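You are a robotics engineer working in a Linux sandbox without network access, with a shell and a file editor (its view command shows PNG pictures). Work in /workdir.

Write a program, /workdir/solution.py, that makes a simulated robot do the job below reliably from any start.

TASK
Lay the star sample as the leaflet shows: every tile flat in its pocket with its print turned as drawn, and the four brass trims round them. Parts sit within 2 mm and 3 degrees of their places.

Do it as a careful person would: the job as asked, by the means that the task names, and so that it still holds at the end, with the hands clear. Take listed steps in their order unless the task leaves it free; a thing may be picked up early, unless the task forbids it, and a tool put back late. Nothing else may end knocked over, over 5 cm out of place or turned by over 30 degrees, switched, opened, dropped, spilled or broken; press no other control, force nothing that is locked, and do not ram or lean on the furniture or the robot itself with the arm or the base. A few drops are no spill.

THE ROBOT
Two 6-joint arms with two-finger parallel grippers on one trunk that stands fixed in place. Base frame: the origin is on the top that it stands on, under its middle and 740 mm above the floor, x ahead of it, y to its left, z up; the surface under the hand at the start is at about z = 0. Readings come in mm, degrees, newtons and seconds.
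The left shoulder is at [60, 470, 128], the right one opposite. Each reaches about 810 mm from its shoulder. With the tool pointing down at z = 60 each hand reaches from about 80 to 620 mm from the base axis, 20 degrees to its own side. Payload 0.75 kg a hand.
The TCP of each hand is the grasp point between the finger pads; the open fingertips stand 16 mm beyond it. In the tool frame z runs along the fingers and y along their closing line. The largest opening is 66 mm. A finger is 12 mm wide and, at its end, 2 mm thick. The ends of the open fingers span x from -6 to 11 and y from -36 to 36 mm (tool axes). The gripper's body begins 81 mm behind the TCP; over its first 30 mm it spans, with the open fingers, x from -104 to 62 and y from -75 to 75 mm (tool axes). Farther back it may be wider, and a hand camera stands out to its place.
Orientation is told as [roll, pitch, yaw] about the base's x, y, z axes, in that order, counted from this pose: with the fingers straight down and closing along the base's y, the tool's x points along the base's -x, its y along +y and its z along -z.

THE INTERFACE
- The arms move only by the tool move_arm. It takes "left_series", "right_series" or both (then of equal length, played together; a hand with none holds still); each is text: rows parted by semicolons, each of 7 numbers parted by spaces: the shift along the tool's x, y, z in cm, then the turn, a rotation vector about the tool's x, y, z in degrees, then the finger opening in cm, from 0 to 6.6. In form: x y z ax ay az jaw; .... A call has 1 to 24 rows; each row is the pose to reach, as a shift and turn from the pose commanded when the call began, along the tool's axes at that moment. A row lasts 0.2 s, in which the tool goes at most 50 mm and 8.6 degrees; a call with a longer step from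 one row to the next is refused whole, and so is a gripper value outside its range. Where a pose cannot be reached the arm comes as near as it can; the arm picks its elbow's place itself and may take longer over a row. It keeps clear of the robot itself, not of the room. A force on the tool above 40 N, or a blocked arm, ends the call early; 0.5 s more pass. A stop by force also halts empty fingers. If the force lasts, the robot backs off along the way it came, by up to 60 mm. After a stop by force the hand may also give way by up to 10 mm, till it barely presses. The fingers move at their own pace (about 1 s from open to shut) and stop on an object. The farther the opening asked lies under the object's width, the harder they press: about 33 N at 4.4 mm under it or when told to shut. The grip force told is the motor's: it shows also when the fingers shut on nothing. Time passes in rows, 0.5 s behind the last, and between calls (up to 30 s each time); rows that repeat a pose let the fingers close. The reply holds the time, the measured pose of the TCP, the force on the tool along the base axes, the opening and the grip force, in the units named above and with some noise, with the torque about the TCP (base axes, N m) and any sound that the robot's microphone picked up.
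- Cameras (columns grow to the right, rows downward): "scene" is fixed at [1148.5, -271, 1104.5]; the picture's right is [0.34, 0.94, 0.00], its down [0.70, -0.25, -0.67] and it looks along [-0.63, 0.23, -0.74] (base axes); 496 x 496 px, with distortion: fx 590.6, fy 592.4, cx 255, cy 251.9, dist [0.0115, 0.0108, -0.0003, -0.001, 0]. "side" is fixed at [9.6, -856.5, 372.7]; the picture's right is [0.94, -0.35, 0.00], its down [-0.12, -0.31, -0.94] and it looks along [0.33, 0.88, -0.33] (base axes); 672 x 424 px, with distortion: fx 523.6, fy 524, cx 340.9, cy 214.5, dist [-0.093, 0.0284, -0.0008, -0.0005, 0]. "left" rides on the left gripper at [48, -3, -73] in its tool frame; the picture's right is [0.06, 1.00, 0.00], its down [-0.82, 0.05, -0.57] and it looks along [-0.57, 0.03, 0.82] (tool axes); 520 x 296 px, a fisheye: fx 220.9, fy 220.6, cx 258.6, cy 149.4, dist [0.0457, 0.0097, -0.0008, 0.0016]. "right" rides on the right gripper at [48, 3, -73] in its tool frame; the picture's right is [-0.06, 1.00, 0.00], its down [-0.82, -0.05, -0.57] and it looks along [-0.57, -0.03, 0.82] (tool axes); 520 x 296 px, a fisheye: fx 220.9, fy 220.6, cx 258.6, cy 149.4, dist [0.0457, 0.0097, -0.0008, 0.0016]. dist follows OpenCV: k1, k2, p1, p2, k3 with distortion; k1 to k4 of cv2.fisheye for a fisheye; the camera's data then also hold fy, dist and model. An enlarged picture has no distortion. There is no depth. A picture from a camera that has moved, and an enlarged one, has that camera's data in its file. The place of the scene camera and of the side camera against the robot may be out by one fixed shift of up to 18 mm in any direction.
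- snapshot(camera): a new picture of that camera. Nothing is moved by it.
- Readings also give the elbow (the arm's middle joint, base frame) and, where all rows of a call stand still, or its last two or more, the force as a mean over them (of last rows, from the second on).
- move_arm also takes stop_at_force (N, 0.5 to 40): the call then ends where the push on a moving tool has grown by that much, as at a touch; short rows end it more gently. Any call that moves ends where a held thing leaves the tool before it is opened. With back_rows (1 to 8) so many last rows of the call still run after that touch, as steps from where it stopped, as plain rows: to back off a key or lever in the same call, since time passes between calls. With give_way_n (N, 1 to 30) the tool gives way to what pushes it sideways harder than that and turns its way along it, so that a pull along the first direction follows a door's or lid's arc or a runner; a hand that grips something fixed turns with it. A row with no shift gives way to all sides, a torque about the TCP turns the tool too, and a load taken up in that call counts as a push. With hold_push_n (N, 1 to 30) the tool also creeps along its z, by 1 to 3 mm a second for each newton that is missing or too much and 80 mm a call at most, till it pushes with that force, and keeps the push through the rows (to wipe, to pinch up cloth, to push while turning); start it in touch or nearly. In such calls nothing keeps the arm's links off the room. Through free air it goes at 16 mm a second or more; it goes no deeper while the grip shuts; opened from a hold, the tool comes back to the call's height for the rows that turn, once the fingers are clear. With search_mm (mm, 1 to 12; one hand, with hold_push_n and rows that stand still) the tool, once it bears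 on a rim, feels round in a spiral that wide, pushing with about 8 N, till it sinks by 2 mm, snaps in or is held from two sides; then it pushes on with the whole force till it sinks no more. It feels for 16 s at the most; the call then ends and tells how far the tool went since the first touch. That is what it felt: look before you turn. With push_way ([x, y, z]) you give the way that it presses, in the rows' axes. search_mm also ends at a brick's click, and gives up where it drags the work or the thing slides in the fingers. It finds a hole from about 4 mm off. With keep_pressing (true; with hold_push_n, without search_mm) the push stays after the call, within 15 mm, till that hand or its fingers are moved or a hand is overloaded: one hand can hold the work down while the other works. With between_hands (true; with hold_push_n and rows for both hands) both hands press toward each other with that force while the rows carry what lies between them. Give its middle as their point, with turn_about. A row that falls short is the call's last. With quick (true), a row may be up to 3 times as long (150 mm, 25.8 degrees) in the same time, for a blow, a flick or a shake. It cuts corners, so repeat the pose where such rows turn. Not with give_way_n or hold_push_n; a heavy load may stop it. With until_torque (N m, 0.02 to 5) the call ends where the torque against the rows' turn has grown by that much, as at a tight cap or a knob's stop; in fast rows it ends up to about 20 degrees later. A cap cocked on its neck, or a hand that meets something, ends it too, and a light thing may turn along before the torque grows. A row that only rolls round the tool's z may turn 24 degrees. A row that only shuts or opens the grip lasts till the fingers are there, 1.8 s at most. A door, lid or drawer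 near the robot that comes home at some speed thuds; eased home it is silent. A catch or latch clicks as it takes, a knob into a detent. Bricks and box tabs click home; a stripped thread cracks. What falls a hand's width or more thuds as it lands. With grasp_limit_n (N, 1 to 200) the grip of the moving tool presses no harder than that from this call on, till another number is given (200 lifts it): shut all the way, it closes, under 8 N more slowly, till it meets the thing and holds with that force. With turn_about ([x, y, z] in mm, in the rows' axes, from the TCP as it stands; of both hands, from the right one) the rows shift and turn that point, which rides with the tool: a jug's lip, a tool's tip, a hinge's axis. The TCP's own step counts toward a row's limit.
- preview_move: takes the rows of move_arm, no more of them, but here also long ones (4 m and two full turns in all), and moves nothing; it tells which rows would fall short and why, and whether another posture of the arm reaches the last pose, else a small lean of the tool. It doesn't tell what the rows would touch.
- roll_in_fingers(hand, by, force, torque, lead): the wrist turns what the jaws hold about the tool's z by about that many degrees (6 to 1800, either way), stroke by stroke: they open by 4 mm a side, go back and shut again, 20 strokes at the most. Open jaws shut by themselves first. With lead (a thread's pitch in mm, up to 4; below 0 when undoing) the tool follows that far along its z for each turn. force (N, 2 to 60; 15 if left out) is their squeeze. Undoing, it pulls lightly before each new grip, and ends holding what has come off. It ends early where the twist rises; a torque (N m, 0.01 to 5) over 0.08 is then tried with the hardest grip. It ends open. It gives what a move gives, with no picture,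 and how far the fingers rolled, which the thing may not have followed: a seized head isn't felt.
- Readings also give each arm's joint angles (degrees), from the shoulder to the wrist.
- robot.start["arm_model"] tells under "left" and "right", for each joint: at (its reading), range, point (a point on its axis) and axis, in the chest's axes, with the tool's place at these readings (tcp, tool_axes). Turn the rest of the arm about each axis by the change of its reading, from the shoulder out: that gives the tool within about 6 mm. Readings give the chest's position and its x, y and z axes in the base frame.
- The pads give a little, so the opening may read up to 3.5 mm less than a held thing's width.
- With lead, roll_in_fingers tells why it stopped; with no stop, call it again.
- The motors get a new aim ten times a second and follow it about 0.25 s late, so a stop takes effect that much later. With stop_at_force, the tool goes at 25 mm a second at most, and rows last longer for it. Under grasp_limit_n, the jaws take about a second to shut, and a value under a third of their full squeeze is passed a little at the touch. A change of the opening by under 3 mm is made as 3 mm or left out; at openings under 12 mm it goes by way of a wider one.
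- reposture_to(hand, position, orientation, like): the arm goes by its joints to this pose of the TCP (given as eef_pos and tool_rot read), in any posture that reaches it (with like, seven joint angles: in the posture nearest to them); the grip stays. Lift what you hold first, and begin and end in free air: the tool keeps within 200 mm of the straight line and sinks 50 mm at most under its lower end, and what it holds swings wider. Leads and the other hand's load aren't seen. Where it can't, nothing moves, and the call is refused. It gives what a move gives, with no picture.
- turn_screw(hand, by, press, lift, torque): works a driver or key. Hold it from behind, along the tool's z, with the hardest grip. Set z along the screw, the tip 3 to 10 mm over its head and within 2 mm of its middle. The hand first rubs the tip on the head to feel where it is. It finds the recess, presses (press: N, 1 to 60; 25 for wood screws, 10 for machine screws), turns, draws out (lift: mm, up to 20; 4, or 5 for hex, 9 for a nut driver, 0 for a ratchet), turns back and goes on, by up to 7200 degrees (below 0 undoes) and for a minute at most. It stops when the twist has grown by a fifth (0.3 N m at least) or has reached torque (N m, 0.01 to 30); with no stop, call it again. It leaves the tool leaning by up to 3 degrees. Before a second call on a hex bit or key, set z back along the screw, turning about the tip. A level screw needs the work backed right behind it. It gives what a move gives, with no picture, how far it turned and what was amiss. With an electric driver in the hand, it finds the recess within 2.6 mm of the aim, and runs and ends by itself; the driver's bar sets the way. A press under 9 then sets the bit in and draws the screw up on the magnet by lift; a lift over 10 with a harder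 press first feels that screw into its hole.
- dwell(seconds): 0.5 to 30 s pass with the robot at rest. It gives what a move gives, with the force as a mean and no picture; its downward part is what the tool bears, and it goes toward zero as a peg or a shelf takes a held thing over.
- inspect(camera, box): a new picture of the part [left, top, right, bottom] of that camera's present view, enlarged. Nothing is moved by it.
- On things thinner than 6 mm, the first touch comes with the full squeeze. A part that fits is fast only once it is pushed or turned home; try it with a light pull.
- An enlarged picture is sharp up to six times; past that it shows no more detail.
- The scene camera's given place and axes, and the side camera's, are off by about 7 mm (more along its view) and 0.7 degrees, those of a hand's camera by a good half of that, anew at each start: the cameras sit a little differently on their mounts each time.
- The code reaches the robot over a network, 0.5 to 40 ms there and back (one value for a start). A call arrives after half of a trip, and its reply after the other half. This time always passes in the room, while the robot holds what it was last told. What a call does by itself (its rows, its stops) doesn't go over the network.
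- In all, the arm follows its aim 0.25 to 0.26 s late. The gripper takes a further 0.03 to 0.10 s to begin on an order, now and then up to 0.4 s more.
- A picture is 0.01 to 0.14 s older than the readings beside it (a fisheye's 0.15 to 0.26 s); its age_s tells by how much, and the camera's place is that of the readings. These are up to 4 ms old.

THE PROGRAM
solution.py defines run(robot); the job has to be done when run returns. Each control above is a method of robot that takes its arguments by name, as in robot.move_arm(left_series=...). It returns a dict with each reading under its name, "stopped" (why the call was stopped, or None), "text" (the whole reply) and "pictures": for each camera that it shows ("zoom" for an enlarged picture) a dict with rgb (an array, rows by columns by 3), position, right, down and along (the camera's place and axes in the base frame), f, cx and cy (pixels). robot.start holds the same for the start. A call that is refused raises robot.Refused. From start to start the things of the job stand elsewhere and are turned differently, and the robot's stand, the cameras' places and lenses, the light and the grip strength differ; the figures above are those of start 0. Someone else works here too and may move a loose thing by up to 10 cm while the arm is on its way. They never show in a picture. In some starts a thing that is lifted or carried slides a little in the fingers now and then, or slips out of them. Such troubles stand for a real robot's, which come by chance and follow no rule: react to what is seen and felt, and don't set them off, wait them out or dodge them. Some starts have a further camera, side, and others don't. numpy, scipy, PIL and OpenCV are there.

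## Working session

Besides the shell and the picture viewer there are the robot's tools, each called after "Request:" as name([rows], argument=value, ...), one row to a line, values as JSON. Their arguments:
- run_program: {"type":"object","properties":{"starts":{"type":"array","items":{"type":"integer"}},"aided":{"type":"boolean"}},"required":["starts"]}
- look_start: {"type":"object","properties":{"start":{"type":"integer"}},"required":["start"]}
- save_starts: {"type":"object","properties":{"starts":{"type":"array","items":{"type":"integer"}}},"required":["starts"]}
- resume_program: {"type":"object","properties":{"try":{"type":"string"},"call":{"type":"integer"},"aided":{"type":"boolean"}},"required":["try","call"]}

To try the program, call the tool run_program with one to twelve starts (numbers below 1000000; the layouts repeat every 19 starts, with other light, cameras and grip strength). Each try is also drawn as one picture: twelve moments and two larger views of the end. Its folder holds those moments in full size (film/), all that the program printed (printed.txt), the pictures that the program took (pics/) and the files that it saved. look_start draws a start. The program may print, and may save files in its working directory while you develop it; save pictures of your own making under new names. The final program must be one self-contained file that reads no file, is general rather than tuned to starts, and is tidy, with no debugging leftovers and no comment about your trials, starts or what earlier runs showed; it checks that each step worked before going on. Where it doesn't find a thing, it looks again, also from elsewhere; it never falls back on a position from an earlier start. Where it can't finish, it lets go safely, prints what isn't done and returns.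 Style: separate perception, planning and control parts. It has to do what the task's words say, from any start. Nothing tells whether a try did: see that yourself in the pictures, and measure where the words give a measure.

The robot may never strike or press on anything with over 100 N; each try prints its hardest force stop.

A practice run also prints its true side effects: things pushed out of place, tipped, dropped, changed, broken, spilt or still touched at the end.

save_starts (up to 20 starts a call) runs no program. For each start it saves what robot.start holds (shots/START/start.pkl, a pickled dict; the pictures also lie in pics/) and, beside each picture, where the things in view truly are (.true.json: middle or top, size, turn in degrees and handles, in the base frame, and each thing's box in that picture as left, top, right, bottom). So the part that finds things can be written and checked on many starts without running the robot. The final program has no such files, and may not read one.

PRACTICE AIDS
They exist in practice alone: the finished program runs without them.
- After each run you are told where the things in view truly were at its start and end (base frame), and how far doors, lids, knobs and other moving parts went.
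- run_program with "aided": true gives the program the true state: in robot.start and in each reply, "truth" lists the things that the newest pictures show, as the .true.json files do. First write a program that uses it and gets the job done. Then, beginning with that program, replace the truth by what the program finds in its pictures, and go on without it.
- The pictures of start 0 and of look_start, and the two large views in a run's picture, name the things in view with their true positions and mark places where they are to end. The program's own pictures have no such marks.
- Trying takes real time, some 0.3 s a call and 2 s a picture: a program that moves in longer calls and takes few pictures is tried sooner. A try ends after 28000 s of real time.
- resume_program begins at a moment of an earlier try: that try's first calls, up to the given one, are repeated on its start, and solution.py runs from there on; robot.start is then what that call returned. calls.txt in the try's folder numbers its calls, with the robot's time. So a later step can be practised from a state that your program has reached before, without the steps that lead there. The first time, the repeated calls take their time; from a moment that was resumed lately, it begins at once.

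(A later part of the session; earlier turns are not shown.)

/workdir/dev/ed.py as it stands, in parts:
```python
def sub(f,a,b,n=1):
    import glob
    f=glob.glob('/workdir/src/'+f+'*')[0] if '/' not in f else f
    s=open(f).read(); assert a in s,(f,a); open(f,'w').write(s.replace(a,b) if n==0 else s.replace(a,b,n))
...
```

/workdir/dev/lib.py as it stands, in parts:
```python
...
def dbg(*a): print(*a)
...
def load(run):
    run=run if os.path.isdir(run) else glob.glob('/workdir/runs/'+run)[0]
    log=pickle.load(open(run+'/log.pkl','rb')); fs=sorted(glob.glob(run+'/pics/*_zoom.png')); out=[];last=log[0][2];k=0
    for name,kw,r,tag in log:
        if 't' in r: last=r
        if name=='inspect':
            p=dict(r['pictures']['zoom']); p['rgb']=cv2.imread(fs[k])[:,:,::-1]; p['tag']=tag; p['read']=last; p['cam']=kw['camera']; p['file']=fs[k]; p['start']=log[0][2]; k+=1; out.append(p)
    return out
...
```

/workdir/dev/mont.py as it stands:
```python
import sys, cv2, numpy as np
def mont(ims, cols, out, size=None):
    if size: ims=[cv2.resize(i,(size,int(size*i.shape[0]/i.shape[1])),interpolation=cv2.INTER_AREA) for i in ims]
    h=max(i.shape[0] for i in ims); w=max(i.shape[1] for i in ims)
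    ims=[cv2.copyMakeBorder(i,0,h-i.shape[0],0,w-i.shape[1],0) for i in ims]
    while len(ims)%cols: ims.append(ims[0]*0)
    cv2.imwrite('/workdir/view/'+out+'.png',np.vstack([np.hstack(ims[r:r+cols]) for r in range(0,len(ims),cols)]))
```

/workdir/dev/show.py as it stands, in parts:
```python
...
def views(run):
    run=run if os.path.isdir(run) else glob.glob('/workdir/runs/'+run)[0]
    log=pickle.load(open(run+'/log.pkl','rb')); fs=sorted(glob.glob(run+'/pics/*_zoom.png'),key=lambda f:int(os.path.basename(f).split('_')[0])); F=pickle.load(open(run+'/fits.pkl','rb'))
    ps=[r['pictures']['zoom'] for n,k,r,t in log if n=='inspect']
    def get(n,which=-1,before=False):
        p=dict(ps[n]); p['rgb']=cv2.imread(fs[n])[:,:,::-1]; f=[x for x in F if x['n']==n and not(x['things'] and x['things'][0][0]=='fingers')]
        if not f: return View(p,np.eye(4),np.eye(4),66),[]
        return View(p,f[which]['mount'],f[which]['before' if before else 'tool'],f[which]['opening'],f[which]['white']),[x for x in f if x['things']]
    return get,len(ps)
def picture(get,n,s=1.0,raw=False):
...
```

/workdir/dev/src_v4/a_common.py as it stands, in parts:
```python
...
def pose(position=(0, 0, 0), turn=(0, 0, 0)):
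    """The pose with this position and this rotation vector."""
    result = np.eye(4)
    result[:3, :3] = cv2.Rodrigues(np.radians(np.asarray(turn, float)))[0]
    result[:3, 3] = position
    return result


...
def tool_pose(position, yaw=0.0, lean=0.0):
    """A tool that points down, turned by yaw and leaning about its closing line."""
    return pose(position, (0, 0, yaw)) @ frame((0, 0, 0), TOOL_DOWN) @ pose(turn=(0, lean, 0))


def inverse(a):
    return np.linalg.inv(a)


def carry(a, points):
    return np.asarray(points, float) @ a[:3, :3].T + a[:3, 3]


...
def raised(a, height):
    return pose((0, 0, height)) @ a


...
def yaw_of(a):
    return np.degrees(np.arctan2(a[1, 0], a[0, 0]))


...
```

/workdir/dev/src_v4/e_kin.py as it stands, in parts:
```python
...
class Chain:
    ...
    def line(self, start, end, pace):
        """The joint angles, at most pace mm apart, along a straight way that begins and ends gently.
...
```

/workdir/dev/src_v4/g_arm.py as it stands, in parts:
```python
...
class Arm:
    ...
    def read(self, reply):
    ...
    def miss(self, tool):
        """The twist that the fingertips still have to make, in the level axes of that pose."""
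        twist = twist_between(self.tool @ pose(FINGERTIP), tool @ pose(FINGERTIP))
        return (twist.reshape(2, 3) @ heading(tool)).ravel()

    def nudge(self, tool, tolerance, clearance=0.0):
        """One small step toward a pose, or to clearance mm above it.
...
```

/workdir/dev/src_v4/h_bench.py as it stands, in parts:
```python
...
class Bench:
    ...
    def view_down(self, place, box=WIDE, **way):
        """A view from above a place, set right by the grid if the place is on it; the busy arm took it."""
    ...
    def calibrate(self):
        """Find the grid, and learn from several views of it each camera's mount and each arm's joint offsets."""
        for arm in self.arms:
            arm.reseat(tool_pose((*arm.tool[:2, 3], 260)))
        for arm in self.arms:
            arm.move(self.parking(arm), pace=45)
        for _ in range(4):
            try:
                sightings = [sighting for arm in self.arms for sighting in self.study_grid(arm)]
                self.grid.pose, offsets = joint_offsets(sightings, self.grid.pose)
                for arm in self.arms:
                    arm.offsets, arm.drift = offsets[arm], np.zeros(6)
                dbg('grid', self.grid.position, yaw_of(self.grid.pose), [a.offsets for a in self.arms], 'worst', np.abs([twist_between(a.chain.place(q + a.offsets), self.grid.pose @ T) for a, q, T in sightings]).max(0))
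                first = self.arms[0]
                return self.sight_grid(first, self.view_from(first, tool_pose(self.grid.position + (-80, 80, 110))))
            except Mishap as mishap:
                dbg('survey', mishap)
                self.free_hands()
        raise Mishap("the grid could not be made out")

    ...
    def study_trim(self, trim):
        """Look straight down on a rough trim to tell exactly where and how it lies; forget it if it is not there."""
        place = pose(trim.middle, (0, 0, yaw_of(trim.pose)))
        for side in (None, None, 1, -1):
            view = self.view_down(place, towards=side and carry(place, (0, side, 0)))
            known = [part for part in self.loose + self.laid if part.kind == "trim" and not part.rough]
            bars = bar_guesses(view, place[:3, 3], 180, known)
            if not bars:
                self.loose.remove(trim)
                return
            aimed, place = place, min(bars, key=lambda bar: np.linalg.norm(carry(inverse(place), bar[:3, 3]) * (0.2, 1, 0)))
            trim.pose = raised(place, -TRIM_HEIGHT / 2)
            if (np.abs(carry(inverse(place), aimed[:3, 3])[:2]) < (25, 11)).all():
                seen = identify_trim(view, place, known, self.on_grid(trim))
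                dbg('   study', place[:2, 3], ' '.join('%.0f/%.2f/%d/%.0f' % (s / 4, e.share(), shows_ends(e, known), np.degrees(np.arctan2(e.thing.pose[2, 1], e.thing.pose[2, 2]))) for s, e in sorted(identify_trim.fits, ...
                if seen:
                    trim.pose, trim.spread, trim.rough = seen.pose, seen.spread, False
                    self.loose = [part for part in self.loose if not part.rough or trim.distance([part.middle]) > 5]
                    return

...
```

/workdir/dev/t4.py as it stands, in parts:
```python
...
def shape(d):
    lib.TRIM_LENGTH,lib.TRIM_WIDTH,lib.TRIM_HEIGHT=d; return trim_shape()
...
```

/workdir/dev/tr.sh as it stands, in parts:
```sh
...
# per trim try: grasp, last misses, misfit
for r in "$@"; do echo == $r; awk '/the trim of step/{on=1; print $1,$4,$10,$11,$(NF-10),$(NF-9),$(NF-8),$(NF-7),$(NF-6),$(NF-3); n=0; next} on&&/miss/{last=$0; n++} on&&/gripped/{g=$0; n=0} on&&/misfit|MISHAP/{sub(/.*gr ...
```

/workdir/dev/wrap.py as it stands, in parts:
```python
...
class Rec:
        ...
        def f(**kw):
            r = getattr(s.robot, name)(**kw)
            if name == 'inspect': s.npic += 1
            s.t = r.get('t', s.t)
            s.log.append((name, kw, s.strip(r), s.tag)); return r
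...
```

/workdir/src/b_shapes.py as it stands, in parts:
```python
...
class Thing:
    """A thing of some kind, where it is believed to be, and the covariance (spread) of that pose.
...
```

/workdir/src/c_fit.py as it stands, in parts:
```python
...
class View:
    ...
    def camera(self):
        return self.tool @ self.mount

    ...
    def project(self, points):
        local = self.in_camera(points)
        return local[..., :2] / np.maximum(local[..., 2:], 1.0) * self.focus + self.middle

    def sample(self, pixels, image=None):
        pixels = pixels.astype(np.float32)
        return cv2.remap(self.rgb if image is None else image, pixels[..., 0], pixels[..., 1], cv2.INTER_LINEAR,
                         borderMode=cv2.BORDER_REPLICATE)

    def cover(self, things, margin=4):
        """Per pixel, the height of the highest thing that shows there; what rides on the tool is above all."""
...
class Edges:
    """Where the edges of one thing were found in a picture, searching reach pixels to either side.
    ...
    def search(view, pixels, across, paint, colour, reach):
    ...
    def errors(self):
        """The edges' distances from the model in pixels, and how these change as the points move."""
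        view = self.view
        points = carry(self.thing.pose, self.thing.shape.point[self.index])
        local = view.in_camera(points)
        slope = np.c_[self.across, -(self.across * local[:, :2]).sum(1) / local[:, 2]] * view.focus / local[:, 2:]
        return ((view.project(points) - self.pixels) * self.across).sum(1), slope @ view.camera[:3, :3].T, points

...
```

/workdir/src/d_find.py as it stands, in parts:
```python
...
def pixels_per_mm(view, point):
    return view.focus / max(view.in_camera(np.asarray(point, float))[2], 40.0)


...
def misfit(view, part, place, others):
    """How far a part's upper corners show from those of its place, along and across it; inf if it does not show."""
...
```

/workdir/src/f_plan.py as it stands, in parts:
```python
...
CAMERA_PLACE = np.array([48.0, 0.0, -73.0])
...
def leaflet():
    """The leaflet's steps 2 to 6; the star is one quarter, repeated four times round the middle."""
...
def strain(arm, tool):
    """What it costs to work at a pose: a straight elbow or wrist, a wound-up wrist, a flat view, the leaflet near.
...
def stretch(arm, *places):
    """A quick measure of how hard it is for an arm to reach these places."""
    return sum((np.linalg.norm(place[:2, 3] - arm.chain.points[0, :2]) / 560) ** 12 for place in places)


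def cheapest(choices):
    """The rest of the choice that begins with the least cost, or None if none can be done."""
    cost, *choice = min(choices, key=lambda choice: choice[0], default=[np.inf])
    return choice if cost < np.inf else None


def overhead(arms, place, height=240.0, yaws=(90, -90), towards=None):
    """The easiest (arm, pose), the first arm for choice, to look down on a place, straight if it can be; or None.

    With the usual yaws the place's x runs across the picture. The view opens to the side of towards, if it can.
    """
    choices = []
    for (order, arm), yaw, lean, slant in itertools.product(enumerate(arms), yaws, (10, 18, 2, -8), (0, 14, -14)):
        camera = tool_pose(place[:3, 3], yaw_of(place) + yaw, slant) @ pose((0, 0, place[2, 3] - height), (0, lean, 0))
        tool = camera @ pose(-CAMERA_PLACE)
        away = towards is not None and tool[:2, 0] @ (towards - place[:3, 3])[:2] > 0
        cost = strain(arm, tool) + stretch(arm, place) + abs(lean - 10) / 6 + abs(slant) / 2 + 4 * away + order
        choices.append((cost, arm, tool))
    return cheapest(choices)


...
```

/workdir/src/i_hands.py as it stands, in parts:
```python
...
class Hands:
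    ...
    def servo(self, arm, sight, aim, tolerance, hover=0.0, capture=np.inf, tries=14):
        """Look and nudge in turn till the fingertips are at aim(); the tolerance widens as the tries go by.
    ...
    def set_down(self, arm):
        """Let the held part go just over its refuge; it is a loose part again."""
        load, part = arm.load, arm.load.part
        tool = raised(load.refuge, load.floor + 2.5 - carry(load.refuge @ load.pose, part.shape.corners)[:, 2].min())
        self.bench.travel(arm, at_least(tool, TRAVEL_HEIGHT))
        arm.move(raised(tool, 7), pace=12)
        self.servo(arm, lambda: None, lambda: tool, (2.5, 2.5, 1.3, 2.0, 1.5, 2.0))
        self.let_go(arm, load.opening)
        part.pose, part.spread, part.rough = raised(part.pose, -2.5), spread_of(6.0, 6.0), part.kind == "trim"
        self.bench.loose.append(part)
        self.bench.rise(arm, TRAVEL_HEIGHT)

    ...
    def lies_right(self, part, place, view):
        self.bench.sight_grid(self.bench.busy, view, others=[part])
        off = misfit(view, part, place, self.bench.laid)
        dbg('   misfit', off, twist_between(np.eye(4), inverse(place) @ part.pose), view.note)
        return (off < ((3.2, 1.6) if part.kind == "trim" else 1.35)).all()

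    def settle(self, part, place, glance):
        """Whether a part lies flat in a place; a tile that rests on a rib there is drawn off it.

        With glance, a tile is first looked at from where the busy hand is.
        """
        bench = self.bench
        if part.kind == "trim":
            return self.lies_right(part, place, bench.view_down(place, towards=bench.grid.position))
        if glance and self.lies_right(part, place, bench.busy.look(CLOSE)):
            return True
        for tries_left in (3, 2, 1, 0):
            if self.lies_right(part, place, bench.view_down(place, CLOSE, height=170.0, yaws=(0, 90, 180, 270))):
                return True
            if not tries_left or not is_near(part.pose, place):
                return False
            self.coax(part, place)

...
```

View /workdir/view/a.png

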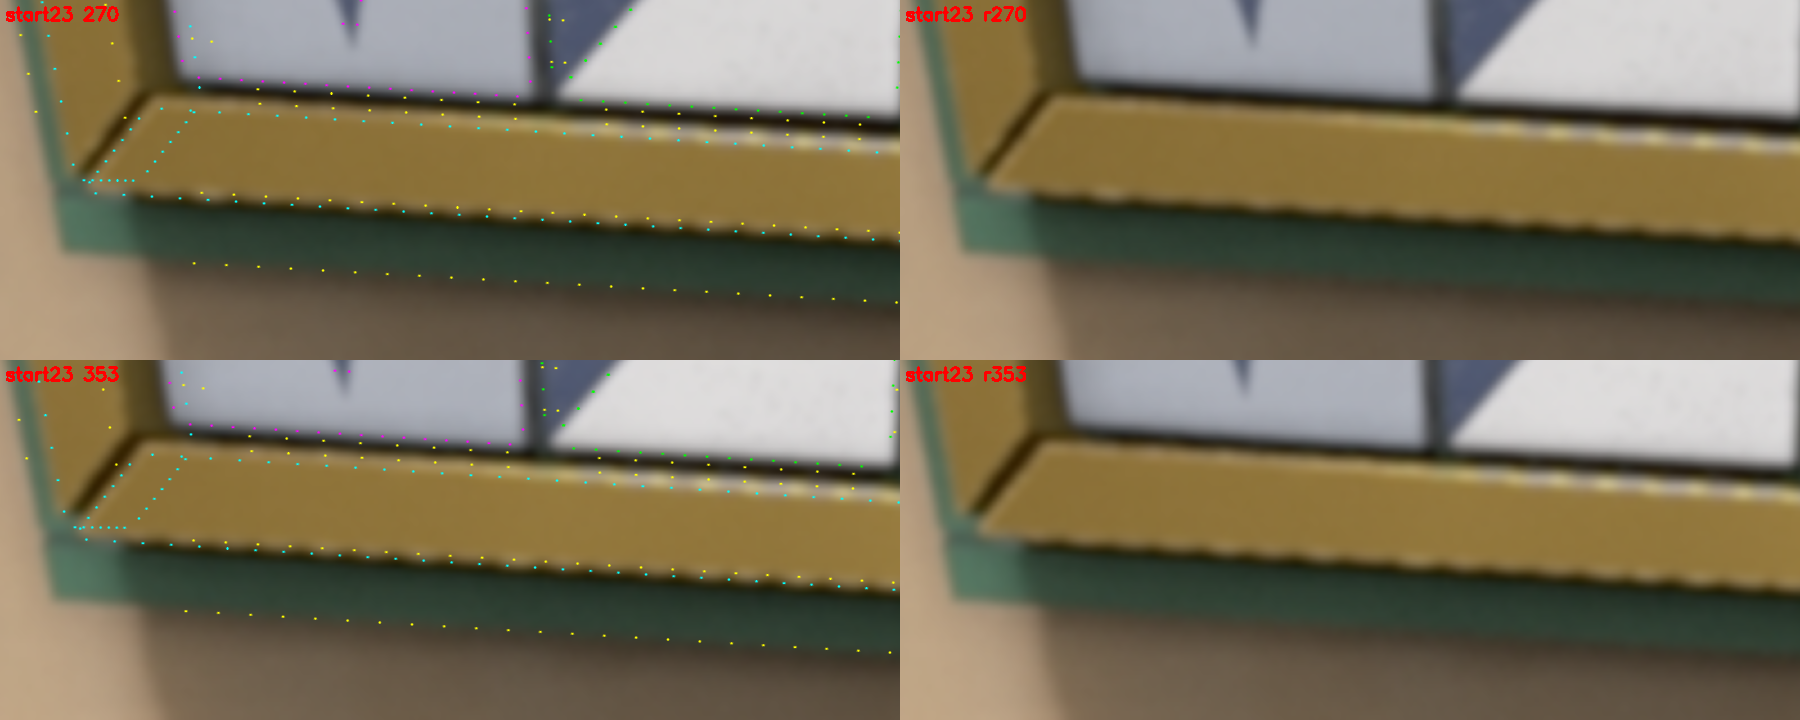

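```bash
cd /workdir/dev; cat lib.py; cat > au.py <<'EOF'
from show import *
import re
rows=[]
for run in sys.argv[1:]:
    d=glob.glob('/workdir/runs/'+run)[0]; get,N=views(d); F=pickle.load(open(d+'/fits.pkl','rb'))
    for k,n,m in re.findall(r'audit (\d) (\d+) (\d+)',open(d+'/dbg.txt').read()):
        k,n,m=int(k),int(n),int(m); v0,f=get(n); v,_=get(m); v.tool=v0.tool
        G=[P for kind,P,c,e in f[-1]['things'] if kind=='grid'][0]
        place=G@[s for s in leaflet() if s.kind=='trim'][k].pose
        cam=carry(inverse(place),v.camera[:3,3]); ang=np.degrees(np.arctan2(cam[2]-18,-cam[1]))
        u=np.arange(-20,14,0.05); x=np.arange(4,22,0.25)
        pts=np.stack(np.meshgrid(u,x,[18.0],indexing='xy'),-1)[:,:,0][...,[1,0,2]]
        im=v.sample(v.project(carry(place,pts))); prof=im.mean(0)
        g=np.abs(np.gradient(cv2.GaussianBlur(np.log(prof+8)[None],(0,0),2)[0],axis=0)).sum(1)
        outer=u[(u>3)&(u<12)][g[(u>3)&(u<12)].argmax()]
        inner=u[(u>-9)&(u<-2)][g[(u>-9)&(u<-2)].argmax()]
        print(run,k,'elev %.0f inner %.2f outer %.2f width %.2f'%(ang,inner,outer,outer-inner))
        s=cv2.resize(np.clip(im*1.2,0,255).astype(np.uint8)[:36,:,::-1],None,fx=2,fy=1)
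        for t in (-6,6): cv2.line(s,(int((t+20)*40),0),(int((t+20)*40),8),(0,0,255),1)
        cv2.putText(s,'%s %d'%(run[4:],k),(5,20),0,0.6,(0,0,255),2); rows.append(s); rows.append(np.zeros((2,s.shape[1],3),np.uint8))
cv2.imwrite('/workdir/view/a.png',np.vstack(rows))
EOF
python3 au.py 027_start{19,23,27,33,34,35}
```

```text
import glob,pickle,sys,os,time
def dbg(*a): print(*a)
for _f in sorted(glob.glob('/workdir/src/[a-z]_*.py')): exec(compile(open(_f).read(),_f,'exec'))
from mont import mont
from scipy.optimize import least_squares
np.set_printoptions(precision=2,suppress=True,linewidth=200)
def load(run):
    run=run if os.path.isdir(run) else glob.glob('/workdir/runs/'+run)[0]
    log=pickle.load(open(run+'/log.pkl','rb')); fs=sorted(glob.glob(run+'/pics/*_zoom.png')); out=[];last=log[0][2];k=0
    for name,kw,r,tag in log:
        if 't' in r: last=r
        if name=='inspect':
            p=dict(r['pictures']['zoom']); p['rgb']=cv2.imread(fs[k])[:,:,::-1]; p['tag']=tag; p['read']=last; p['cam']=kw['camera']; p['file']=fs[k]; p['start']=log[0][2]; k+=1; out.append(p)
    return out
def read_pose(r,side): return frame(r[side+'_eef_pos'],Rotation.from_euler('xyz',r[side+'_tool_rot'],degrees=True).as_matrix()@TOOL_DOWN)
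def mkview(p,fix=np.eye(4),white=(1,1,1)):
    T=read_pose(p['read'],p['cam']); C=frame(p['position'],np.array([p['right'],p['down'],p['along']]).T)
    return View(p,fix@inverse(T)@C,T,p['read'][p['cam']+'_grip_width'],white)
def draw(view,found,s=1.5,gamma=0.7):
    im=cv2.resize((255*np.clip(view.rgb[:,:,::-1]/255,0,1)**gamma).astype(np.uint8),None,fx=s,fy=s,interpolation=cv2.INTER_CUBIC)
    for e in found.values():
        err,_,pts=e.errors(); u=view.project(pts)
        for a,b,r in zip(u,e.pixels,err):
            c=(0,255,0) if abs(r)<0.6 else (0,255,255) if abs(r)<1.2 else (0,0,255)
            cv2.circle(im,tuple((((a+.5)*s-.5)*16).astype(int)),16,c,-1,cv2.LINE_AA,4)
    return im
RUNS=sorted(glob.glob('/workdir/runs/009_*'))
import json
def dataset(tags):
    """yields (K, side, tag, view with predicted tool, truth things)"""
    OUT=pickle.load(open('/workdir/dev/g1.pkl','rb'))
    for run in RUNS:
        K=run.split('start')[1]; tr=json.load(open(f'/workdir/shots/{K}/pics/000_scene.true.json'))['things']; ps=load(run)
        G=pose((*tr[0]['centre'][:2],0),(0,0,wrapped(tr[0]['yaw'],90)))
        for side in ('left','right'):
            os_=[o for o in OUT if o['K']==K and o['side']==side]; ch=Chain(ps[0]['start'],side); fix=os_[0]['fix']
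            A=[];b=[]
            for o in os_:
                T,J=ch.forward(o['q']); d=ch.solve(o['T'],o['q'])-o['q']; W=np.diag([1,1,1,3,3,3.]); A.append(W@J); b.append(W@J@d)
            off=np.linalg.lstsq(np.vstack(A),np.concatenate(b),rcond=None)[0]
            p0=[p for p in ps if p['file']==os_[0]['file']][0]; v=mkview(p0,fix); v.tool=os_[0]['T']
            X=carry(G,[((i-1.5)*53,(j-1.5)*53,14) for i in range(4) for j in range(4)]); X=X[v.shows(X,v.cover([]),30)]
            w=np.median(v.sample(v.project(X)[None])[0],0); lum=w.mean(); w=w/w.mean()
            for p in ps:
                if p['cam']==side and p['tag'] in tags:
                    v=mkview(p,fix,w); q=ch.solve(v.tool,np.array(p['read'][side+'_joint angles'])[Chain.JOINTS]); v.tool=ch.place(q+off); v.white=w; v.lum=lum; v.G=G
                    yield K,side,p['tag'],v,tr
def overlay(v,things,s=1.0):
    im=draw(v,{},s)
    for t in things:
        sh=t.shape; P=carry(t.pose,sh.point); sight=unit(v.camera[:3,3]-P)@t.pose[:3,:3]; use=((sh.first*sight).sum(1)>sh.grazing)!=((sh.second*sight).sum(1)>sh.grazing); use&=v.in_camera(P)[:,2]>10
        c=dict(centre=(0,0,255),point=(0,255,0),corner=(255,0,255),trim=(255,255,0),grid=(0,255,255)).get(t.kind,(255,255,255))
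        for a in v.project(P[use]): cv2.circle(im,tuple((((a+.5)*s-.5)*16).astype(int)),10,c,-1,cv2.LINE_AA,4)
    return im
def joint_log(run,side):
    """per move call: (index, rows of commanded joints, joints before, joints after)"""
    log=pickle.load(open(run+'/log.pkl','rb')); ch=Chain(log[0][2],side); C=read_pose(log[0][2],side); out=[]
    def jq(r): return ch.solve(read_pose(r,side),np.array(r[side+'_joint angles'])[Chain.JOINTS])
    q=jq(log[0][2])
    for i,(name,kw,r,tag) in enumerate(log):
        if name=='reposture_to' and kw['hand']==side: C=frame(kw['position'],Rotation.from_euler('xyz',kw['orientation'],degrees=True).as_matrix()@TOOL_DOWN); q=jq(r)
        if name=='move_arm' and side+'_series' in kw:
            rows=np.array([[float(v) for v in x.split()] for x in kw[side+'_series'].split(';')]); P=[C@pose(x[:3]*10,x[3:6]) for x in rows]; C=P[-1]; q1=jq(r)
            out.append((i,np.array([ch.solve(p,q1) for p in P[-4:]]),q,q1,r)); q=q1
    return out
027_start19 0 elev 45 inner -5.75 outer 5.65 width 11.40
027_start19 1 elev 44 inner -5.55 outer 5.65 width 11.20
027_start19 2 elev 45 inner -5.85 outer 5.40 width 11.25
027_start19 3 elev 46 inner -6.60 outer 4.65 width 11.25
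027_start23 0 elev 43 inner -6.00 outer 5.45 width 11.45
027_start23 1 elev 44 inner -5.55 outer 5.60 width 11.15
027_start23 2 elev 45 inner -4.95 outer 6.35 width 11.30
027_start23 3 elev 45 inner -5.40 outer 5.60 width 11.00
027_start27 0 elev 46 inner -5.25 outer 6.25 width 11.50
027_start27 1 elev 45 inner -4.90 outer 6.35 width 11.25
027_start27 2 elev 46 inner -4.50 outer 6.65 width 11.15
027_start27 3 elev 46 inner -5.15 outer 5.85 width 11.00
027_start33 0 elev 46 inner -4.95 outer 6.50 width 11.45
027_start33 1 elev 45 inner -5.80 outer 5.50 width 11.30
027_start33 2 elev 45 inner -6.55 outer 4.60 width 11.15
027_start33 3 elev 44 inner -5.20 outer 5.95 width 11.15
027_start34 0 elev 45 inner -4.60 outer 7.00 width 11.60
027_start34 1 elev 46 inner -5.45 outer 5.80 width 11.25
027_start34 2 elev 46 inner -6.35 outer 4.70 width 11.05
027_start34 3 elev 46 inner -7.15 outer 3.70 width 10.85
027_start35 0 elev 44 inner -5.40 outer 6.10 width 11.50
027_start35 1 elev 46 inner -5.50 outer 5.80 width 11.30
027_start35 2 elev 47 inner -5.50 outer 5.70 width 11.20
027_start35 3 elev 48 inner -5.05 outer 6.35 width 11.40
```

View /workdir/view/a.png

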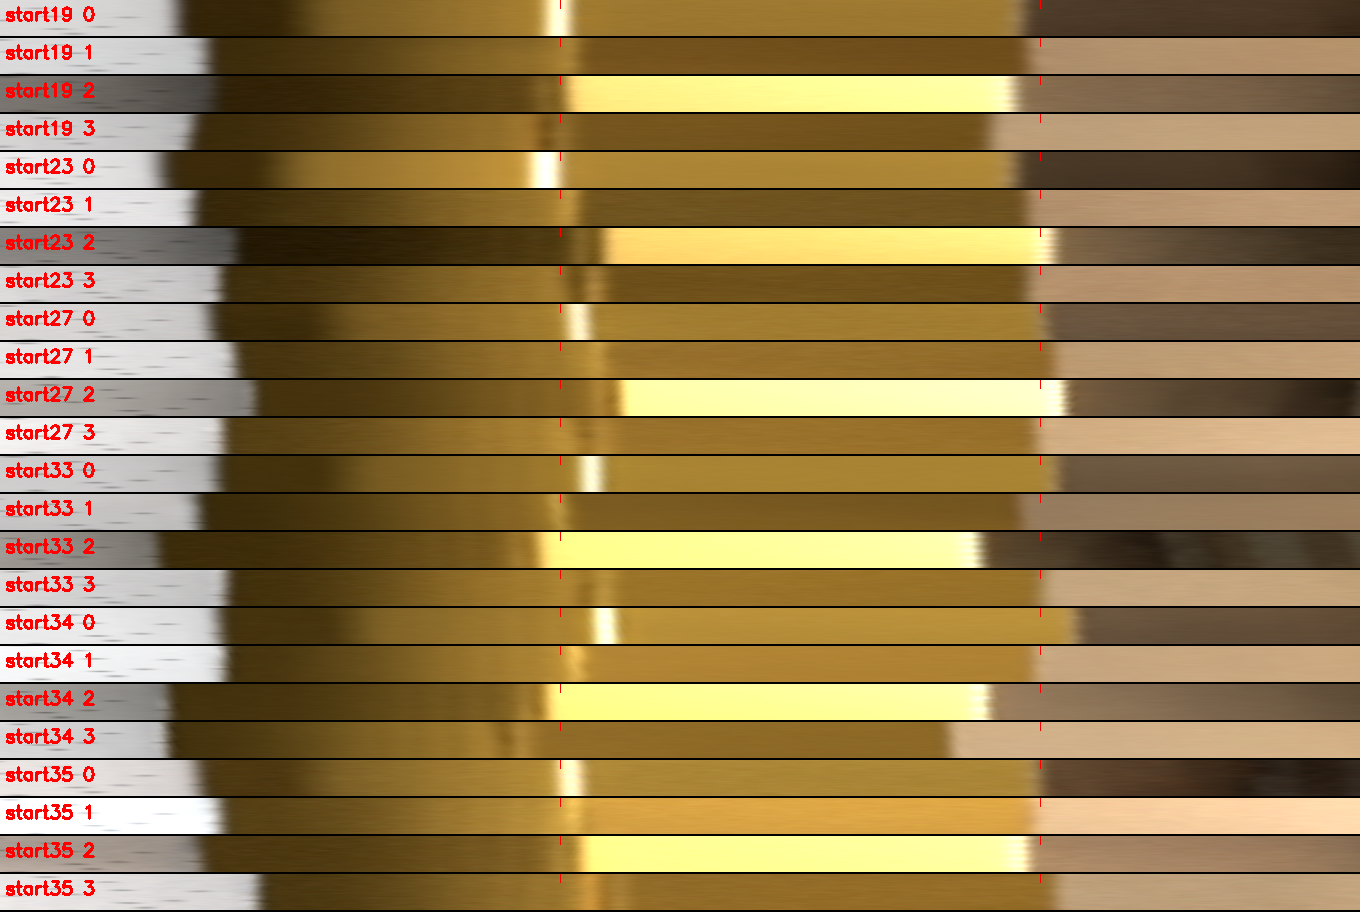

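```bash
cd /workdir/dev; cat t13.py; cat > t19.py <<'EOF'
from show import *
import re
for run in sys.argv[1:]:
    d=glob.glob('/workdir/runs/'+run)[0]; get,N=views(d); lines=open(d+'/dbg.txt').read().split('\n')
    for i,l in enumerate(lines):
        if 'misfit' not in l: continue
        n=int(re.search(r' p(\d+)',l).group(1)); v,f=get(n)
        if not f or f[-1]['things'][0][0]!='trim': continue
        g=[x for x in f if x['things'][0][0]=='grid'][-1]; v.tool=g['tool']; G=g['things'][0][1]; laid=[Thing(k,P) for k,P,c,e in g['things'][1:]]
        P=f[-1]['things'][0][1]; place=min((G@s.pose for s in leaflet() if s.kind=='trim'),key=lambda p:np.linalg.norm(p[:3,3]-P[:3,3]))
        cam=carry(inverse(place),v.camera[:3,3])
        t=Thing('trim',place); s=pixels_per_mm(v,t.position); e=Edges(v,t,v.cover(laid,2),3.5*s)
        err,slope,pts=e.errors(); off=-err/(slope@place[:3,1]); p=t.shape.point[e.index]; lng=np.abs(t.shape.along[e.index,0])>0.9
        out=[]
        for side in (-1,1):
            for a,b in ((-120,-35),(-35,35),(35,120)):
                r=lng&(p[:,1]*side>0)&(p[:,0]>a)&(p[:,0]<b); out.append(np.median(off[r]) if r.sum()>3 else np.nan)
        t=Thing('trim',place); m=misfit(v,t,place,laid)
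        print(run,n,'cam',cam.round(),'old',m,'inner',np.array(out[:3]),'outer',np.array(out[3:]),'NS' if 'NOT SEATED' in lines[i+1] else '')
EOF
python3 t19.py 027_start{19,23,27,33,34,35} 024_start{3,6,7,9,11,12} 025_start{19,20,21,23,27,32} 2>&1 | grep -v Warn | sed 's/  */ /g; s/\[ /[/g; s/ \]/]/g; s/_start/_/'
```

```text
from show import *
# on-grid identification and seated check on recorded views
def laid_at(run,call):
    S=pickle.load(open(glob.glob('/workdir/runs/'+run)[0]+'/states.pkl','rb')); d=pickle.loads(S[max(k for k in S if k<=call)])
    return d['grid'],[Thing(x[0],x[1]) for x in d['laid'] if x]
class B(Bench):
    def __init__(s): pass
class A:
    def locate(s,t): pass
for run,call,slot,ns in (('025_start19',500,0,(219,)),('025_start27',500,0,(219,235)),('025_start23',630,0,(278,300)),('025_start27',650,1,(289,)),('024_start3',470,0,(197,206,208)),('024_start6',482,0,(201,207)),('024_start12',470,1,(196,199,202)),('024_start7',510,0,(216,221)),('024_start7',630,0,(264,267)),('024_start7',670,3,(282,))):
    get,N=views(run); G,laid=laid_at(run,call); place=G@pose(turn=(0,0,90*slot))@pose((0,113.5,14))
    for n in ns:
        v,f=get(n); grid=Thing('grid',G); fit(v,[grid,*laid],narrowing(12),spread_of(5,1.2)); known=[t for t in laid if t.kind=='trim']
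        bars=bar_guesses(v,place[:3,3],180,known); bar=min(bars,key=lambda b:np.linalg.norm(b[:3,3]-place[:3,3]))
        t=identify_trim(v,bar,known,True); p=Thing('trim',place); off=misfit(v,p,place,laid)
        print(run,n,'cam',carry(inverse(place),v.camera[:3,3]).round(),'misfit',off,t and twist_between(np.eye(4),inverse(place)@t.pose),' '.join('%.0f/%.2f/%d/%.0f' % (s / 4, e.share(), shows_ends(e, known), np.degrees(np.arctan2(e.thing.pose[2, 1], e.thing.pose[2, 2]))) for s, e in sorted(identify_trim.fits, key=lambda x: -x[0])[:5]))
027_19 202 cam [0. -2. 225.] old [1.2 0.82] inner [-0.55 1.59 0.35] outer [1.93 1.68 1.7] 
027_19 222 cam [0. -1. 225.] old [0.12 0.58] inner [0.21 0.22 0.22] outer [1. 0.76 0.77] 
027_19 238 cam [8. -1. 225.] old [0.48 1.] inner [-0.67 -0.57 -0.67] outer [0.4 -1.18 -1.07] 
027_19 256 cam [1. 1. 222.] old [0.14 0.63] inner [-0.58 0.61 0.5] outer [1.39 1.26 1.28] 
027_23 205 cam [8. -4. 218.] old [0.68 0.71] inner [0.23 1.12 0.23] outer [0.9 0.88 0.87] 
027_23 221 cam [5. -2. 218.] old [1.94 0.64] inner [-0.06 -0.05 -0.05] outer [-0.04 -0.58 -0.54] 
027_23 248 cam [7. -0. 220.] old [0.58 0.67] inner [0.16 -0.17 -0.42] outer [0.79 0.48 0.17] 
027_23 270 cam [2. 0. 223.] old [0.05 1.65] inner [-1.57 1.3 0.03] outer [1.81 1.79 1.47] NS
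027_23 291 cam [1. -0. 224.] old [0.05 1.66] inner [-2.58 1.33 0.18] outer [1.8 1.78 1.47] NS
027_23 315 cam [2. 0. 224.] old [0.05 1.71] inner [-2.58 1.33 0.04] outer [1.8 1.78 1.46] NS
027_23 334 cam [1. 1. 225.] old [0.05 1.74] inner [-2.29 1.34 0.04] outer [1.8 1.78 1.46] NS
027_23 353 cam [2. 0. 223.] old [0.07 1.44] inner [-1.71 1.17 0.02] outer [1.5 1.78 1.32] 
027_27 189 cam [-0. 2. 230.] old [0.82 0.99] inner [-0.18 0.92 0.45] outer [0.76 0.48 1.39] 
027_27 209 cam [3. -55. 222.] old [0.17 0.65] inner [nan nan nan] outer [0.5 0.51 0.51] 
027_27 226 cam [4. -5. 221.] old [0.54 0.35] inner [0.26 0.26 0.25] outer [0.59 0.31 0.58] 
027_27 241 cam [3. -3. 222.] old [0.14 0.52] inner [0.28 0.28 0.42] outer [1.14 1.13 1.12] 
027_33 197 cam [-2. 0. 229.] old [0.63 0.48] inner [0.1 0.11 0.42] outer [1.06 1.08 1.4] 
027_33 214 cam [-2. -2. 225.] old [0.57 0.81] inner [0.35 0.35 0.2] outer [1.23 0.82 1.12] 
027_33 231 cam [2. -1. 222.] old [1.32 0.58] inner [-0.6 -0. -0.] outer [0.58 -0.28 0.28] 
027_33 248 cam [3. -56. 217.] old [0.18 0.93] inner [nan nan nan] outer [0.76 0.48 0.27] 
027_34 195 cam [-3. -0. 235.] old [0.74 0.09] inner [-0.08 -0.33 -0.32] outer [0.98 -0.02 -0.02] 
027_34 213 cam [-3. 1. 232.] old [0.32 1.06] inner [0.04 0.14 0.46] outer [0.45 0.76 0.77] 
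027_34 229 cam [-3. 1. 227.] old [0.11 0.82] inner [-1.66 -2.56 -2.57] outer [0.53 0.04 0.54] 
027_34 248 cam [-2. 3. 232.] old [0.1 0.7] inner [0.18 0.16 0.48] outer [1.05 0.76 0.77] 
027_35 185 cam [2. -1. 232.] old [1.31 0.66] inner [0.46 0.46 0.45] outer [1.67 1.17 1.62] 
027_35 203 cam [2. 1. 235.] old [1.06 0.55] inner [0.03 0.03 0.03] outer [1.01 1. 0.64] 
027_35 220 cam [2. -2. 232.] old [0.11 0.52] inner [-0.5 0.14 -0.48] outer [0.77 0.46 0.6] 
027_35 239 cam [4. -3. 232.] old [0.1 0.76] inner [-0.44 0.18 0.17] outer [1.76 1.43 1.41] 
024_3 197 cam [-1. -8. 217.] old [inf inf] inner [-2.97 -1.21 -1.33] outer [nan nan 3.63] NS
024_3 210 cam [-1. -6. 217.] old [inf inf] inner [-2.91 -2.93 -3.11] outer [nan nan 3.65] NS
024_3 224 cam [6. 1. 228.] old [0.19 0.84] inner [-0.28 -0.51 -0.49] outer [2.13 -0.93 -0.91] 
024_6 187 cam [-4. 4. 229.] old [1.04 0.55] inner [-0.48 -0.49 -0.3] outer [0.46 0.77 0.16] 
024_6 201 cam [-3. 4. 228.] old [inf inf] inner [-1.02 -0.62 -1.47] outer [3.69 nan nan] NS
024_6 220 cam [-4. -1. 225.] old [0.68 0.37] inner [-0.22 -0.23 -0.23] outer [0.24 -0.86 0.24] 
024_7 202 cam [-5. 4. 233.] old [0.3 0.51] inner [-0.19 0.18 0.18] outer [0.73 1.05 1.37] 
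024_7 216 cam [-5. 3. 233.] old [0.74 0.41] inner [0.17 -0.14 -0.15] outer [1.33 1.35 1.07] NS
024_7 234 cam [-5. 4. 232.] old [0.37 0.26] inner [0.17 -0.15 -0.15] outer [1.04 1.06 1.07] NS
024_7 255 cam [6. -5. 224.] old [0.21 0.14] inner [-0.89 -0.29 -0.59] outer [0.28 0.28 0.28] 
024_7 268 cam [-6. 5. 231.] old [0.26 0.5] inner [0.32 0.16 0.16] outer [1.35 1.37 1.38] 
024_7 282 cam [-7. 8. 235.] old [0.12 0.65] inner [-0.43 -0.6 -1.04] outer [0.97 0.99 -0.05] 
024_9 239 cam [-3. 1. 234.] old [0.28 0.02] inner [-0.15 0.76 -0.15] outer [1.04 1.05 1.06] 
024_9 253 cam [-2. 1. 233.] old [0.21 0.04] inner [-0.23 -0.21 -0.1] outer [0.67 0.6 0.35] 
024_9 266 cam [-3. 1. 235.] old [0.18 0.32] inner [-0.15 -0.15 -0.15] outer [0.73 0.44 0.32] 
024_9 278 cam [0. 5. 225.] old [0.08 0.8] inner [-0.54 -0.83 -0.84] outer [1.16 -0.83 -0.6] 
024_12 185 cam [-2. 0. 220.] old [0.87 0.35] inner [-0.03 0.52 -0.33] outer [0.85 0.3 0.6] 
024_12 196 cam [-1. -0. 222.] old [2.5 0.61] inner [0. -0.3 -0.3] outer [0.84 0.85 0.72] NS
025_19 203 cam [1. -56. 213.] old [0.6 0.54] inner [nan nan nan] outer [0.05 0.24 0.32] 
025_19 217 cam [1. 53. 217.] old [inf inf] inner [-0.17 1.03 0.01] outer [-2.51 -2.24 -2.25] NS
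025_19 226 cam [1. 51. 216.] old [0.28 0.63] inner [-0.15 0.81 0.1] outer [0.58 -2.17 -2.18] NS
025_19 237 cam [1. 50. 216.] old [0.1 0.72] inner [-0.17 0.3 0.18] outer [0.87 -2.16 nan] NS
025_19 246 cam [1. 52. 216.] old [inf inf] inner [-0.15 0.94 -0.] outer [-2.46 -2.48 -2.2] NS
025_19 265 cam [1. 51. 217.] old [0.43 0.99] inner [-0.08 0.32 -0.13] outer [1.15 -2.2 -2.36] NS
025_19 286 cam [1. 51. 215.] old [0.38 0.53] inner [-0.4 -0.01 -0.15] outer [-2.45 -2.49 -2.5] NS
025_19 309 cam [1. 51. 218.] old [0.48 1.27] inner [-1.5 1.22 0.25] outer [1.27 -1.91 -1.93] 
025_19 324 cam [7. 54. 221.] old [inf inf] inner [nan nan nan] outer [1.92 2.02 2.11] NS
025_19 341 cam [-0. 52. 217.] old [inf inf] inner [-1.93 -1.28 -0.86] outer [-1.23 -0.62 1.1] NS
025_19 361 cam [6. 53. 218.] old [inf inf] inner [-1.27 -1.23 -0.71] outer [-0.33 -0.05 0.92] NS
025_19 370 cam [-2. 52. 213.] old [inf inf] inner [-1.28 -1.11 -0.77] outer [-0.25 -0.03 0.33] NS
025_19 395 cam [-0. 54. 217.] old [inf inf] inner [-1.26 -0.94 0.35] outer [-3.28 -2.83 -2.25] NS
025_19 412 cam [-1. 53. 216.] old [0.23 0.45] inner [0.33 0.65 0.45] outer [-2.18 -2.22 -2.23] 
025_19 427 cam [9. 53. 220.] old [0.02 0.4] inner [0.17 0.27 0.35] outer [1.48 1.5 1.54] 
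025_20 211 cam [4. 57. 222.] old [0.54 0.67] inner [0.12 0.12 0.12] outer [-3.11 -3.08 -3.34] 
025_20 227 cam [3. 56. 226.] old [inf inf] inner [-0.19 0.15 0.23] outer [1.36 1.4 1.47] NS
025_20 249 cam [3. 56. 222.] old [inf inf] inner [-0.22 0.11 0.37] outer [1.39 1.43 1.48] NS
025_20 266 cam [3. 58. 225.] old [0.84 0.42] inner [-0.17 -0.17 -0.29] outer [1.41 1.41 1.48] 
025_20 296 cam [-3. 54. 228.] old [0.4 0.26] inner [0.17 -0.16 -0.22] outer [-3.1 -3.12 -1.34] 
025_20 311 cam [-0. -55. 228.] old [0.04 0.33] inner [nan nan nan] outer [0.12 -0.02 -0.2] 
025_21 191 cam [-7. 50. 218.] old [0.71 0.4] inner [-0.32 -0.32 -0.37] outer [0.86 nan 0.6] 
025_21 212 cam [-6. -58. 214.] old [2.1 0.46] inner [nan nan nan] outer [-0.27 -0.39 -0.55] 
025_21 233 cam [0. 53. 214.] old [1.41 0.23] inner [-0.01 -0.01 0.01] outer [-3.13 -3.12 -3.38] 
025_21 248 cam [-2. 51. 216.] old [0.18 0.51] inner [-0.34 -0.34 -0.34] outer [1.4 1.36 1.36] 
025_23 200 cam [5. 51. 213.] old [0.25 0.35] inner [-0.29 0.26 0.23] outer [0.64 -0.16 0.63] 
025_23 216 cam [7. 50. 214.] old [1.77 0.49] inner [0.14 0.28 0.27] outer [-0.52 1.56 1.56] 
025_23 234 cam [7. -54. 216.] old [inf inf] inner [nan nan nan] outer [3.88 3.82 3.77] NS
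025_23 259 cam [7. -56. 214.] old [1.5 0.86] inner [nan nan nan] outer [0.32 0.51 0.58] 
025_23 276 cam [-3. 56. 217.] old [0.4 2.7] inner [2.63 0.38 2.37] outer [1.86 1.87 1.91] NS
025_23 298 cam [-2. 55. 216.] old [inf inf] inner [-0.62 1.75 1.1] outer [-2.56 -1.95 -1.32] NS
025_23 316 cam [-3. 55. 214.] old [inf inf] inner [-0.9 -0.32 -0.84] outer [-3.14 -3.16 -2.9] NS
025_23 342 cam [-3. 55. 212.] old [inf inf] inner [-0.89 -0.33 -0.78] outer [-3.12 -3.16 -3.21] NS
025_23 362 cam [-2. 56. 214.] old [inf inf] inner [0.28 0.67 0.32] outer [-1.91 -2.23 -2.26] NS
025_23 386 cam [-3. 57. 214.] old [inf inf] inner [-0.09 0.35 -0.07] outer [-2.55 -2.58 -2.62] NS
025_23 405 cam [-3. 56. 213.] old [inf inf] inner [0.02 0.33 -0.15] outer [-2.22 -2.56 -2.6] NS
025_23 418 cam [-2. 56. 213.] old [inf inf] inner [-0. 0.34 -0.29] outer [-2.23 -2.56 -2.61] NS
025_23 427 cam [-3. 57. 213.] old [inf inf] inner [0.03 0.35 -0.14] outer [-2.26 -2.59 -2.63] NS
025_23 437 cam [-2. 55. 213.] old [inf inf] inner [-0.01 0.34 -0.11] outer [-2.22 -2.55 -2.6] NS
025_23 447 cam [-3. 56. 214.] old [inf inf] inner [0. 0.35 -0.12] outer [-2.24 -2.28 -2.62] NS
025_23 479 cam [-1. 56. 213.] old [inf inf] inner [0.15 1.2 0.21] outer [-2.22 -2.25 -2.28] NS
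025_23 518 cam [-2. 55. 213.] old [inf inf] inner [0.39 1.75 0.38] outer [-1.89 -1.92 -1.94] NS
025_23 527 cam [-2. 58. 213.] old [inf inf] inner [0.42 1.02 0.4] outer [-1.95 -1.98 -2.16] NS
025_27 203 cam [1. -55. 225.] old [0.37 0.33] inner [nan nan nan] outer [-0.06 0.05 0.18] 
025_27 217 cam [1. 59. 224.] old [0.49 3.11] inner [nan 2.54 2.91] outer [1.8 1.52 1.87] NS
025_27 233 cam [1. 58. 224.] old [inf inf] inner [0.23 0.49 0.49] outer [-3.07 -2.8 -2.52] NS
025_27 251 cam [2. 58. 224.] old [0.58 0.94] inner [0.15 0.15 0.48] outer [-3.07 -2.79 -2.83] 
025_27 270 cam [4. 50. 216.] old [0.8 0.52] inner [-0.24 -0.04 0.16] outer [-0.86 1.63 0.6] 
025_27 287 cam [2. 50. 215.] old [inf inf] inner [nan nan nan] outer [nan 1.87 nan] NS
025_27 306 cam [2. 50. 214.] old [0.11 0.75] inner [0.26 0.26 0.56] outer [0.92 -2.69 nan] 
025_32 206 cam [-8. -55. 219.] old [0.67 0.21] inner [nan nan nan] outer [0.16 0.04 -0.04] 
025_32 227 cam [-8. -55. 214.] old [0.13 0.42] inner [nan nan nan] outer [0.36 0.88 0.] 
025_32 240 cam [5. 50. 217.] old [0.64 0.33] inner [-0.06 -0.17 -0.13] outer [0.31 nan 0.29] 
025_32 259 cam [-8. -55. 216.] old [0.24 0.35] inner [nan nan nan] outer [nan 0.28 -0.02] 
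```

```bash
cd /workdir/dev; cat ed.py; cat t6.py; rm -rf src_v5; cp -r ../src src_v5; python3 - <<'EOF'
from ed import *
sub('f_','''def overhead(arms, place, height=240.0, yaws=(90, -90), towards=None):
    """The easiest (arm, pose), the first arm for choice, to look down on a place, straight if it can be; or None.

    With the usual yaws the place's x runs across the picture. The view opens to the side of towards, if it can.
    """
    choices = []
    for (order, arm), yaw, lean, slant in itertools.product(enumerate(arms), yaws, (10, 18, 2, -8), (0, 14, -14)):
        camera = tool_pose(place[:3, 3], yaw_of(place) + yaw, slant) @ pose((0, 0, place[2, 3] - height), (0, lean, 0))
        tool = camera @ pose(-CAMERA_PLACE)
        away = towards is not None and tool[:2, 0] @ (towards - place[:3, 3])[:2] > 0
        cost = strain(arm, tool) + stretch(arm, place) + abs(lean - 10) / 6 + abs(slant) / 2 + 4 * away + order
        choices.append((cost, arm, tool))
    return cheapest(choices)
''','''def overhead(arms, place, height=240.0, yaws=(90, -90), side=0, aside=0.0):
    """The easiest (arm, pose), the first arm for choice, to look down on a place; or None.

    With the usual yaws the place's x runs across the picture. If it can, the view opens toward this side of the
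    place's y, and the camera stands aside mm along that axis.
    """
    choices = []
    for (order, arm), yaw, lean, slant in itertools.product(enumerate(arms), yaws, (10, 18, 2, -8), (0, 15, -15)):
        camera = tool_pose(place[:3, 3], yaw_of(place) + yaw, slant) @ pose((0, 0, place[2, 3] - height), (0, lean, 0))
        tool, offset = camera @ pose(-CAMERA_PLACE), carry(inverse(place), camera[:3, 3])[:2] - (0, aside)
        cost = strain(arm, tool) + stretch(arm, place) + abs(lean - 10) / 6 + np.linalg.norm(offset) / 8 + order
        choices.append((cost + 4 * (side * tool[:3, 0] @ place[:3, 1] > 0), arm, tool))
    return cheapest(choices)
''')
sub('h_','''        for side in (None, None, 1, -1):
            view = self.view_down(place, towards=side and carry(place, (0, side, 0)))''','''        for side in (0, 0, 1, -1):
            view = self.view_down(place, side=side)''')
sub('i_','''            return self.lies_right(part, place, bench.view_down(place, towards=bench.grid.position))''','''            return self.lies_right(part, place, bench.view_down(place, side=-1, aside=-60.0))''')
sub('i_','''        return (off < ((3.2, 1.6) if part.kind == "trim" else 1.35)).all()''','''        return (off < (3.2 if part.kind == "trim" else 1.35, 1.35)).all()''')
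sub('i_','''        With glance, a tile is first looked at from where the busy hand is.
''','''        With glance, a tile is first looked at from where the busy hand is. A trim is looked at from over the
        tiles, since it gleams from straight above and mirrors the rim from outside.
''')
sub('i_','''        self.servo(arm, lambda: None, lambda: tool, (2.5, 2.5, 1.3, 2.0, 1.5, 2.0))
''','''        for _ in range(4):
            if (np.abs(arm.miss(tool)) > tolerance).any():
                arm.nudge(tool, tolerance)
''')
sub('i_','''        load, part = arm.load, arm.load.part
        tool = raised(load.refuge,''','''        load, part, tolerance = arm.load, arm.load.part, np.array([2.5, 2.5, 1.3, 2.0, 1.5, 2.0])
        tool = raised(load.refuge,''')
EOF
grep -n "towards" ../src/*.py
```

```text
def sub(f,a,b,n=1):
    import glob
    f=glob.glob('/workdir/src/'+f+'*')[0] if '/' not in f else f
    s=open(f).read(); assert a in s,(f,a); open(f,'w').write(s.replace(a,b) if n==0 else s.replace(a,b,n))
def cut(f,a,b,new):
    """replace from the start of a up to (not including) b"""
    import glob
    f=glob.glob('/workdir/src/'+f+'*')[0] if '/' not in f else f
    s=open(f).read(); i=s.index(a); j=s.index(b,i+1) if b else len(s); open(f,'w').write(s[:i]+new+s[j:])
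from lib import *
class R: pass
r=R(); r.start=pickle.load(open('/workdir/shots/1/start.pkl','rb'))
job=Job(r); b=job.bench
G=[json.load(open(f'/workdir/shots/{K}/pics/000_scene.true.json'))['things'][0] for K in range(19)]
print(np.array([(*g['centre'][:2],wrapped(g['yaw'],90)) for g in G]).T.round())
for gx,gy in ((270,0),(317,0),(350,0),(350,60),(380,0),(400,0)):
    grid=pose((gx,gy,0),(0,0,5)); out=[]
    for s in b.slots:
        if s.kind=='trim':
            P=grid@s.pose; c=overhead(b.arms,P,towards=grid[:3,3],slants=(14,-14))
            out.append(c and '%s %.1f cam %s'%(c[0].side[0],strain(*c),carry(inverse(P),carry(c[1],CAMERA_PLACE)).round()))
            c=overhead(b.arms,P); out.append(c and '(%.1f %d)'%(strain(*c),carry(inverse(P),carry(c[1],CAMERA_PLACE))[1]))
    print(gx,gy,*out,sep=' | ')
../src/f_plan.py:53:def face_towards(part, direction=UP):
../src/f_plan.py:82:        self.part, self.yaw, self.lean, self.shift, self.face = part, yaw, lean, shift, face_towards(part, direction)
```

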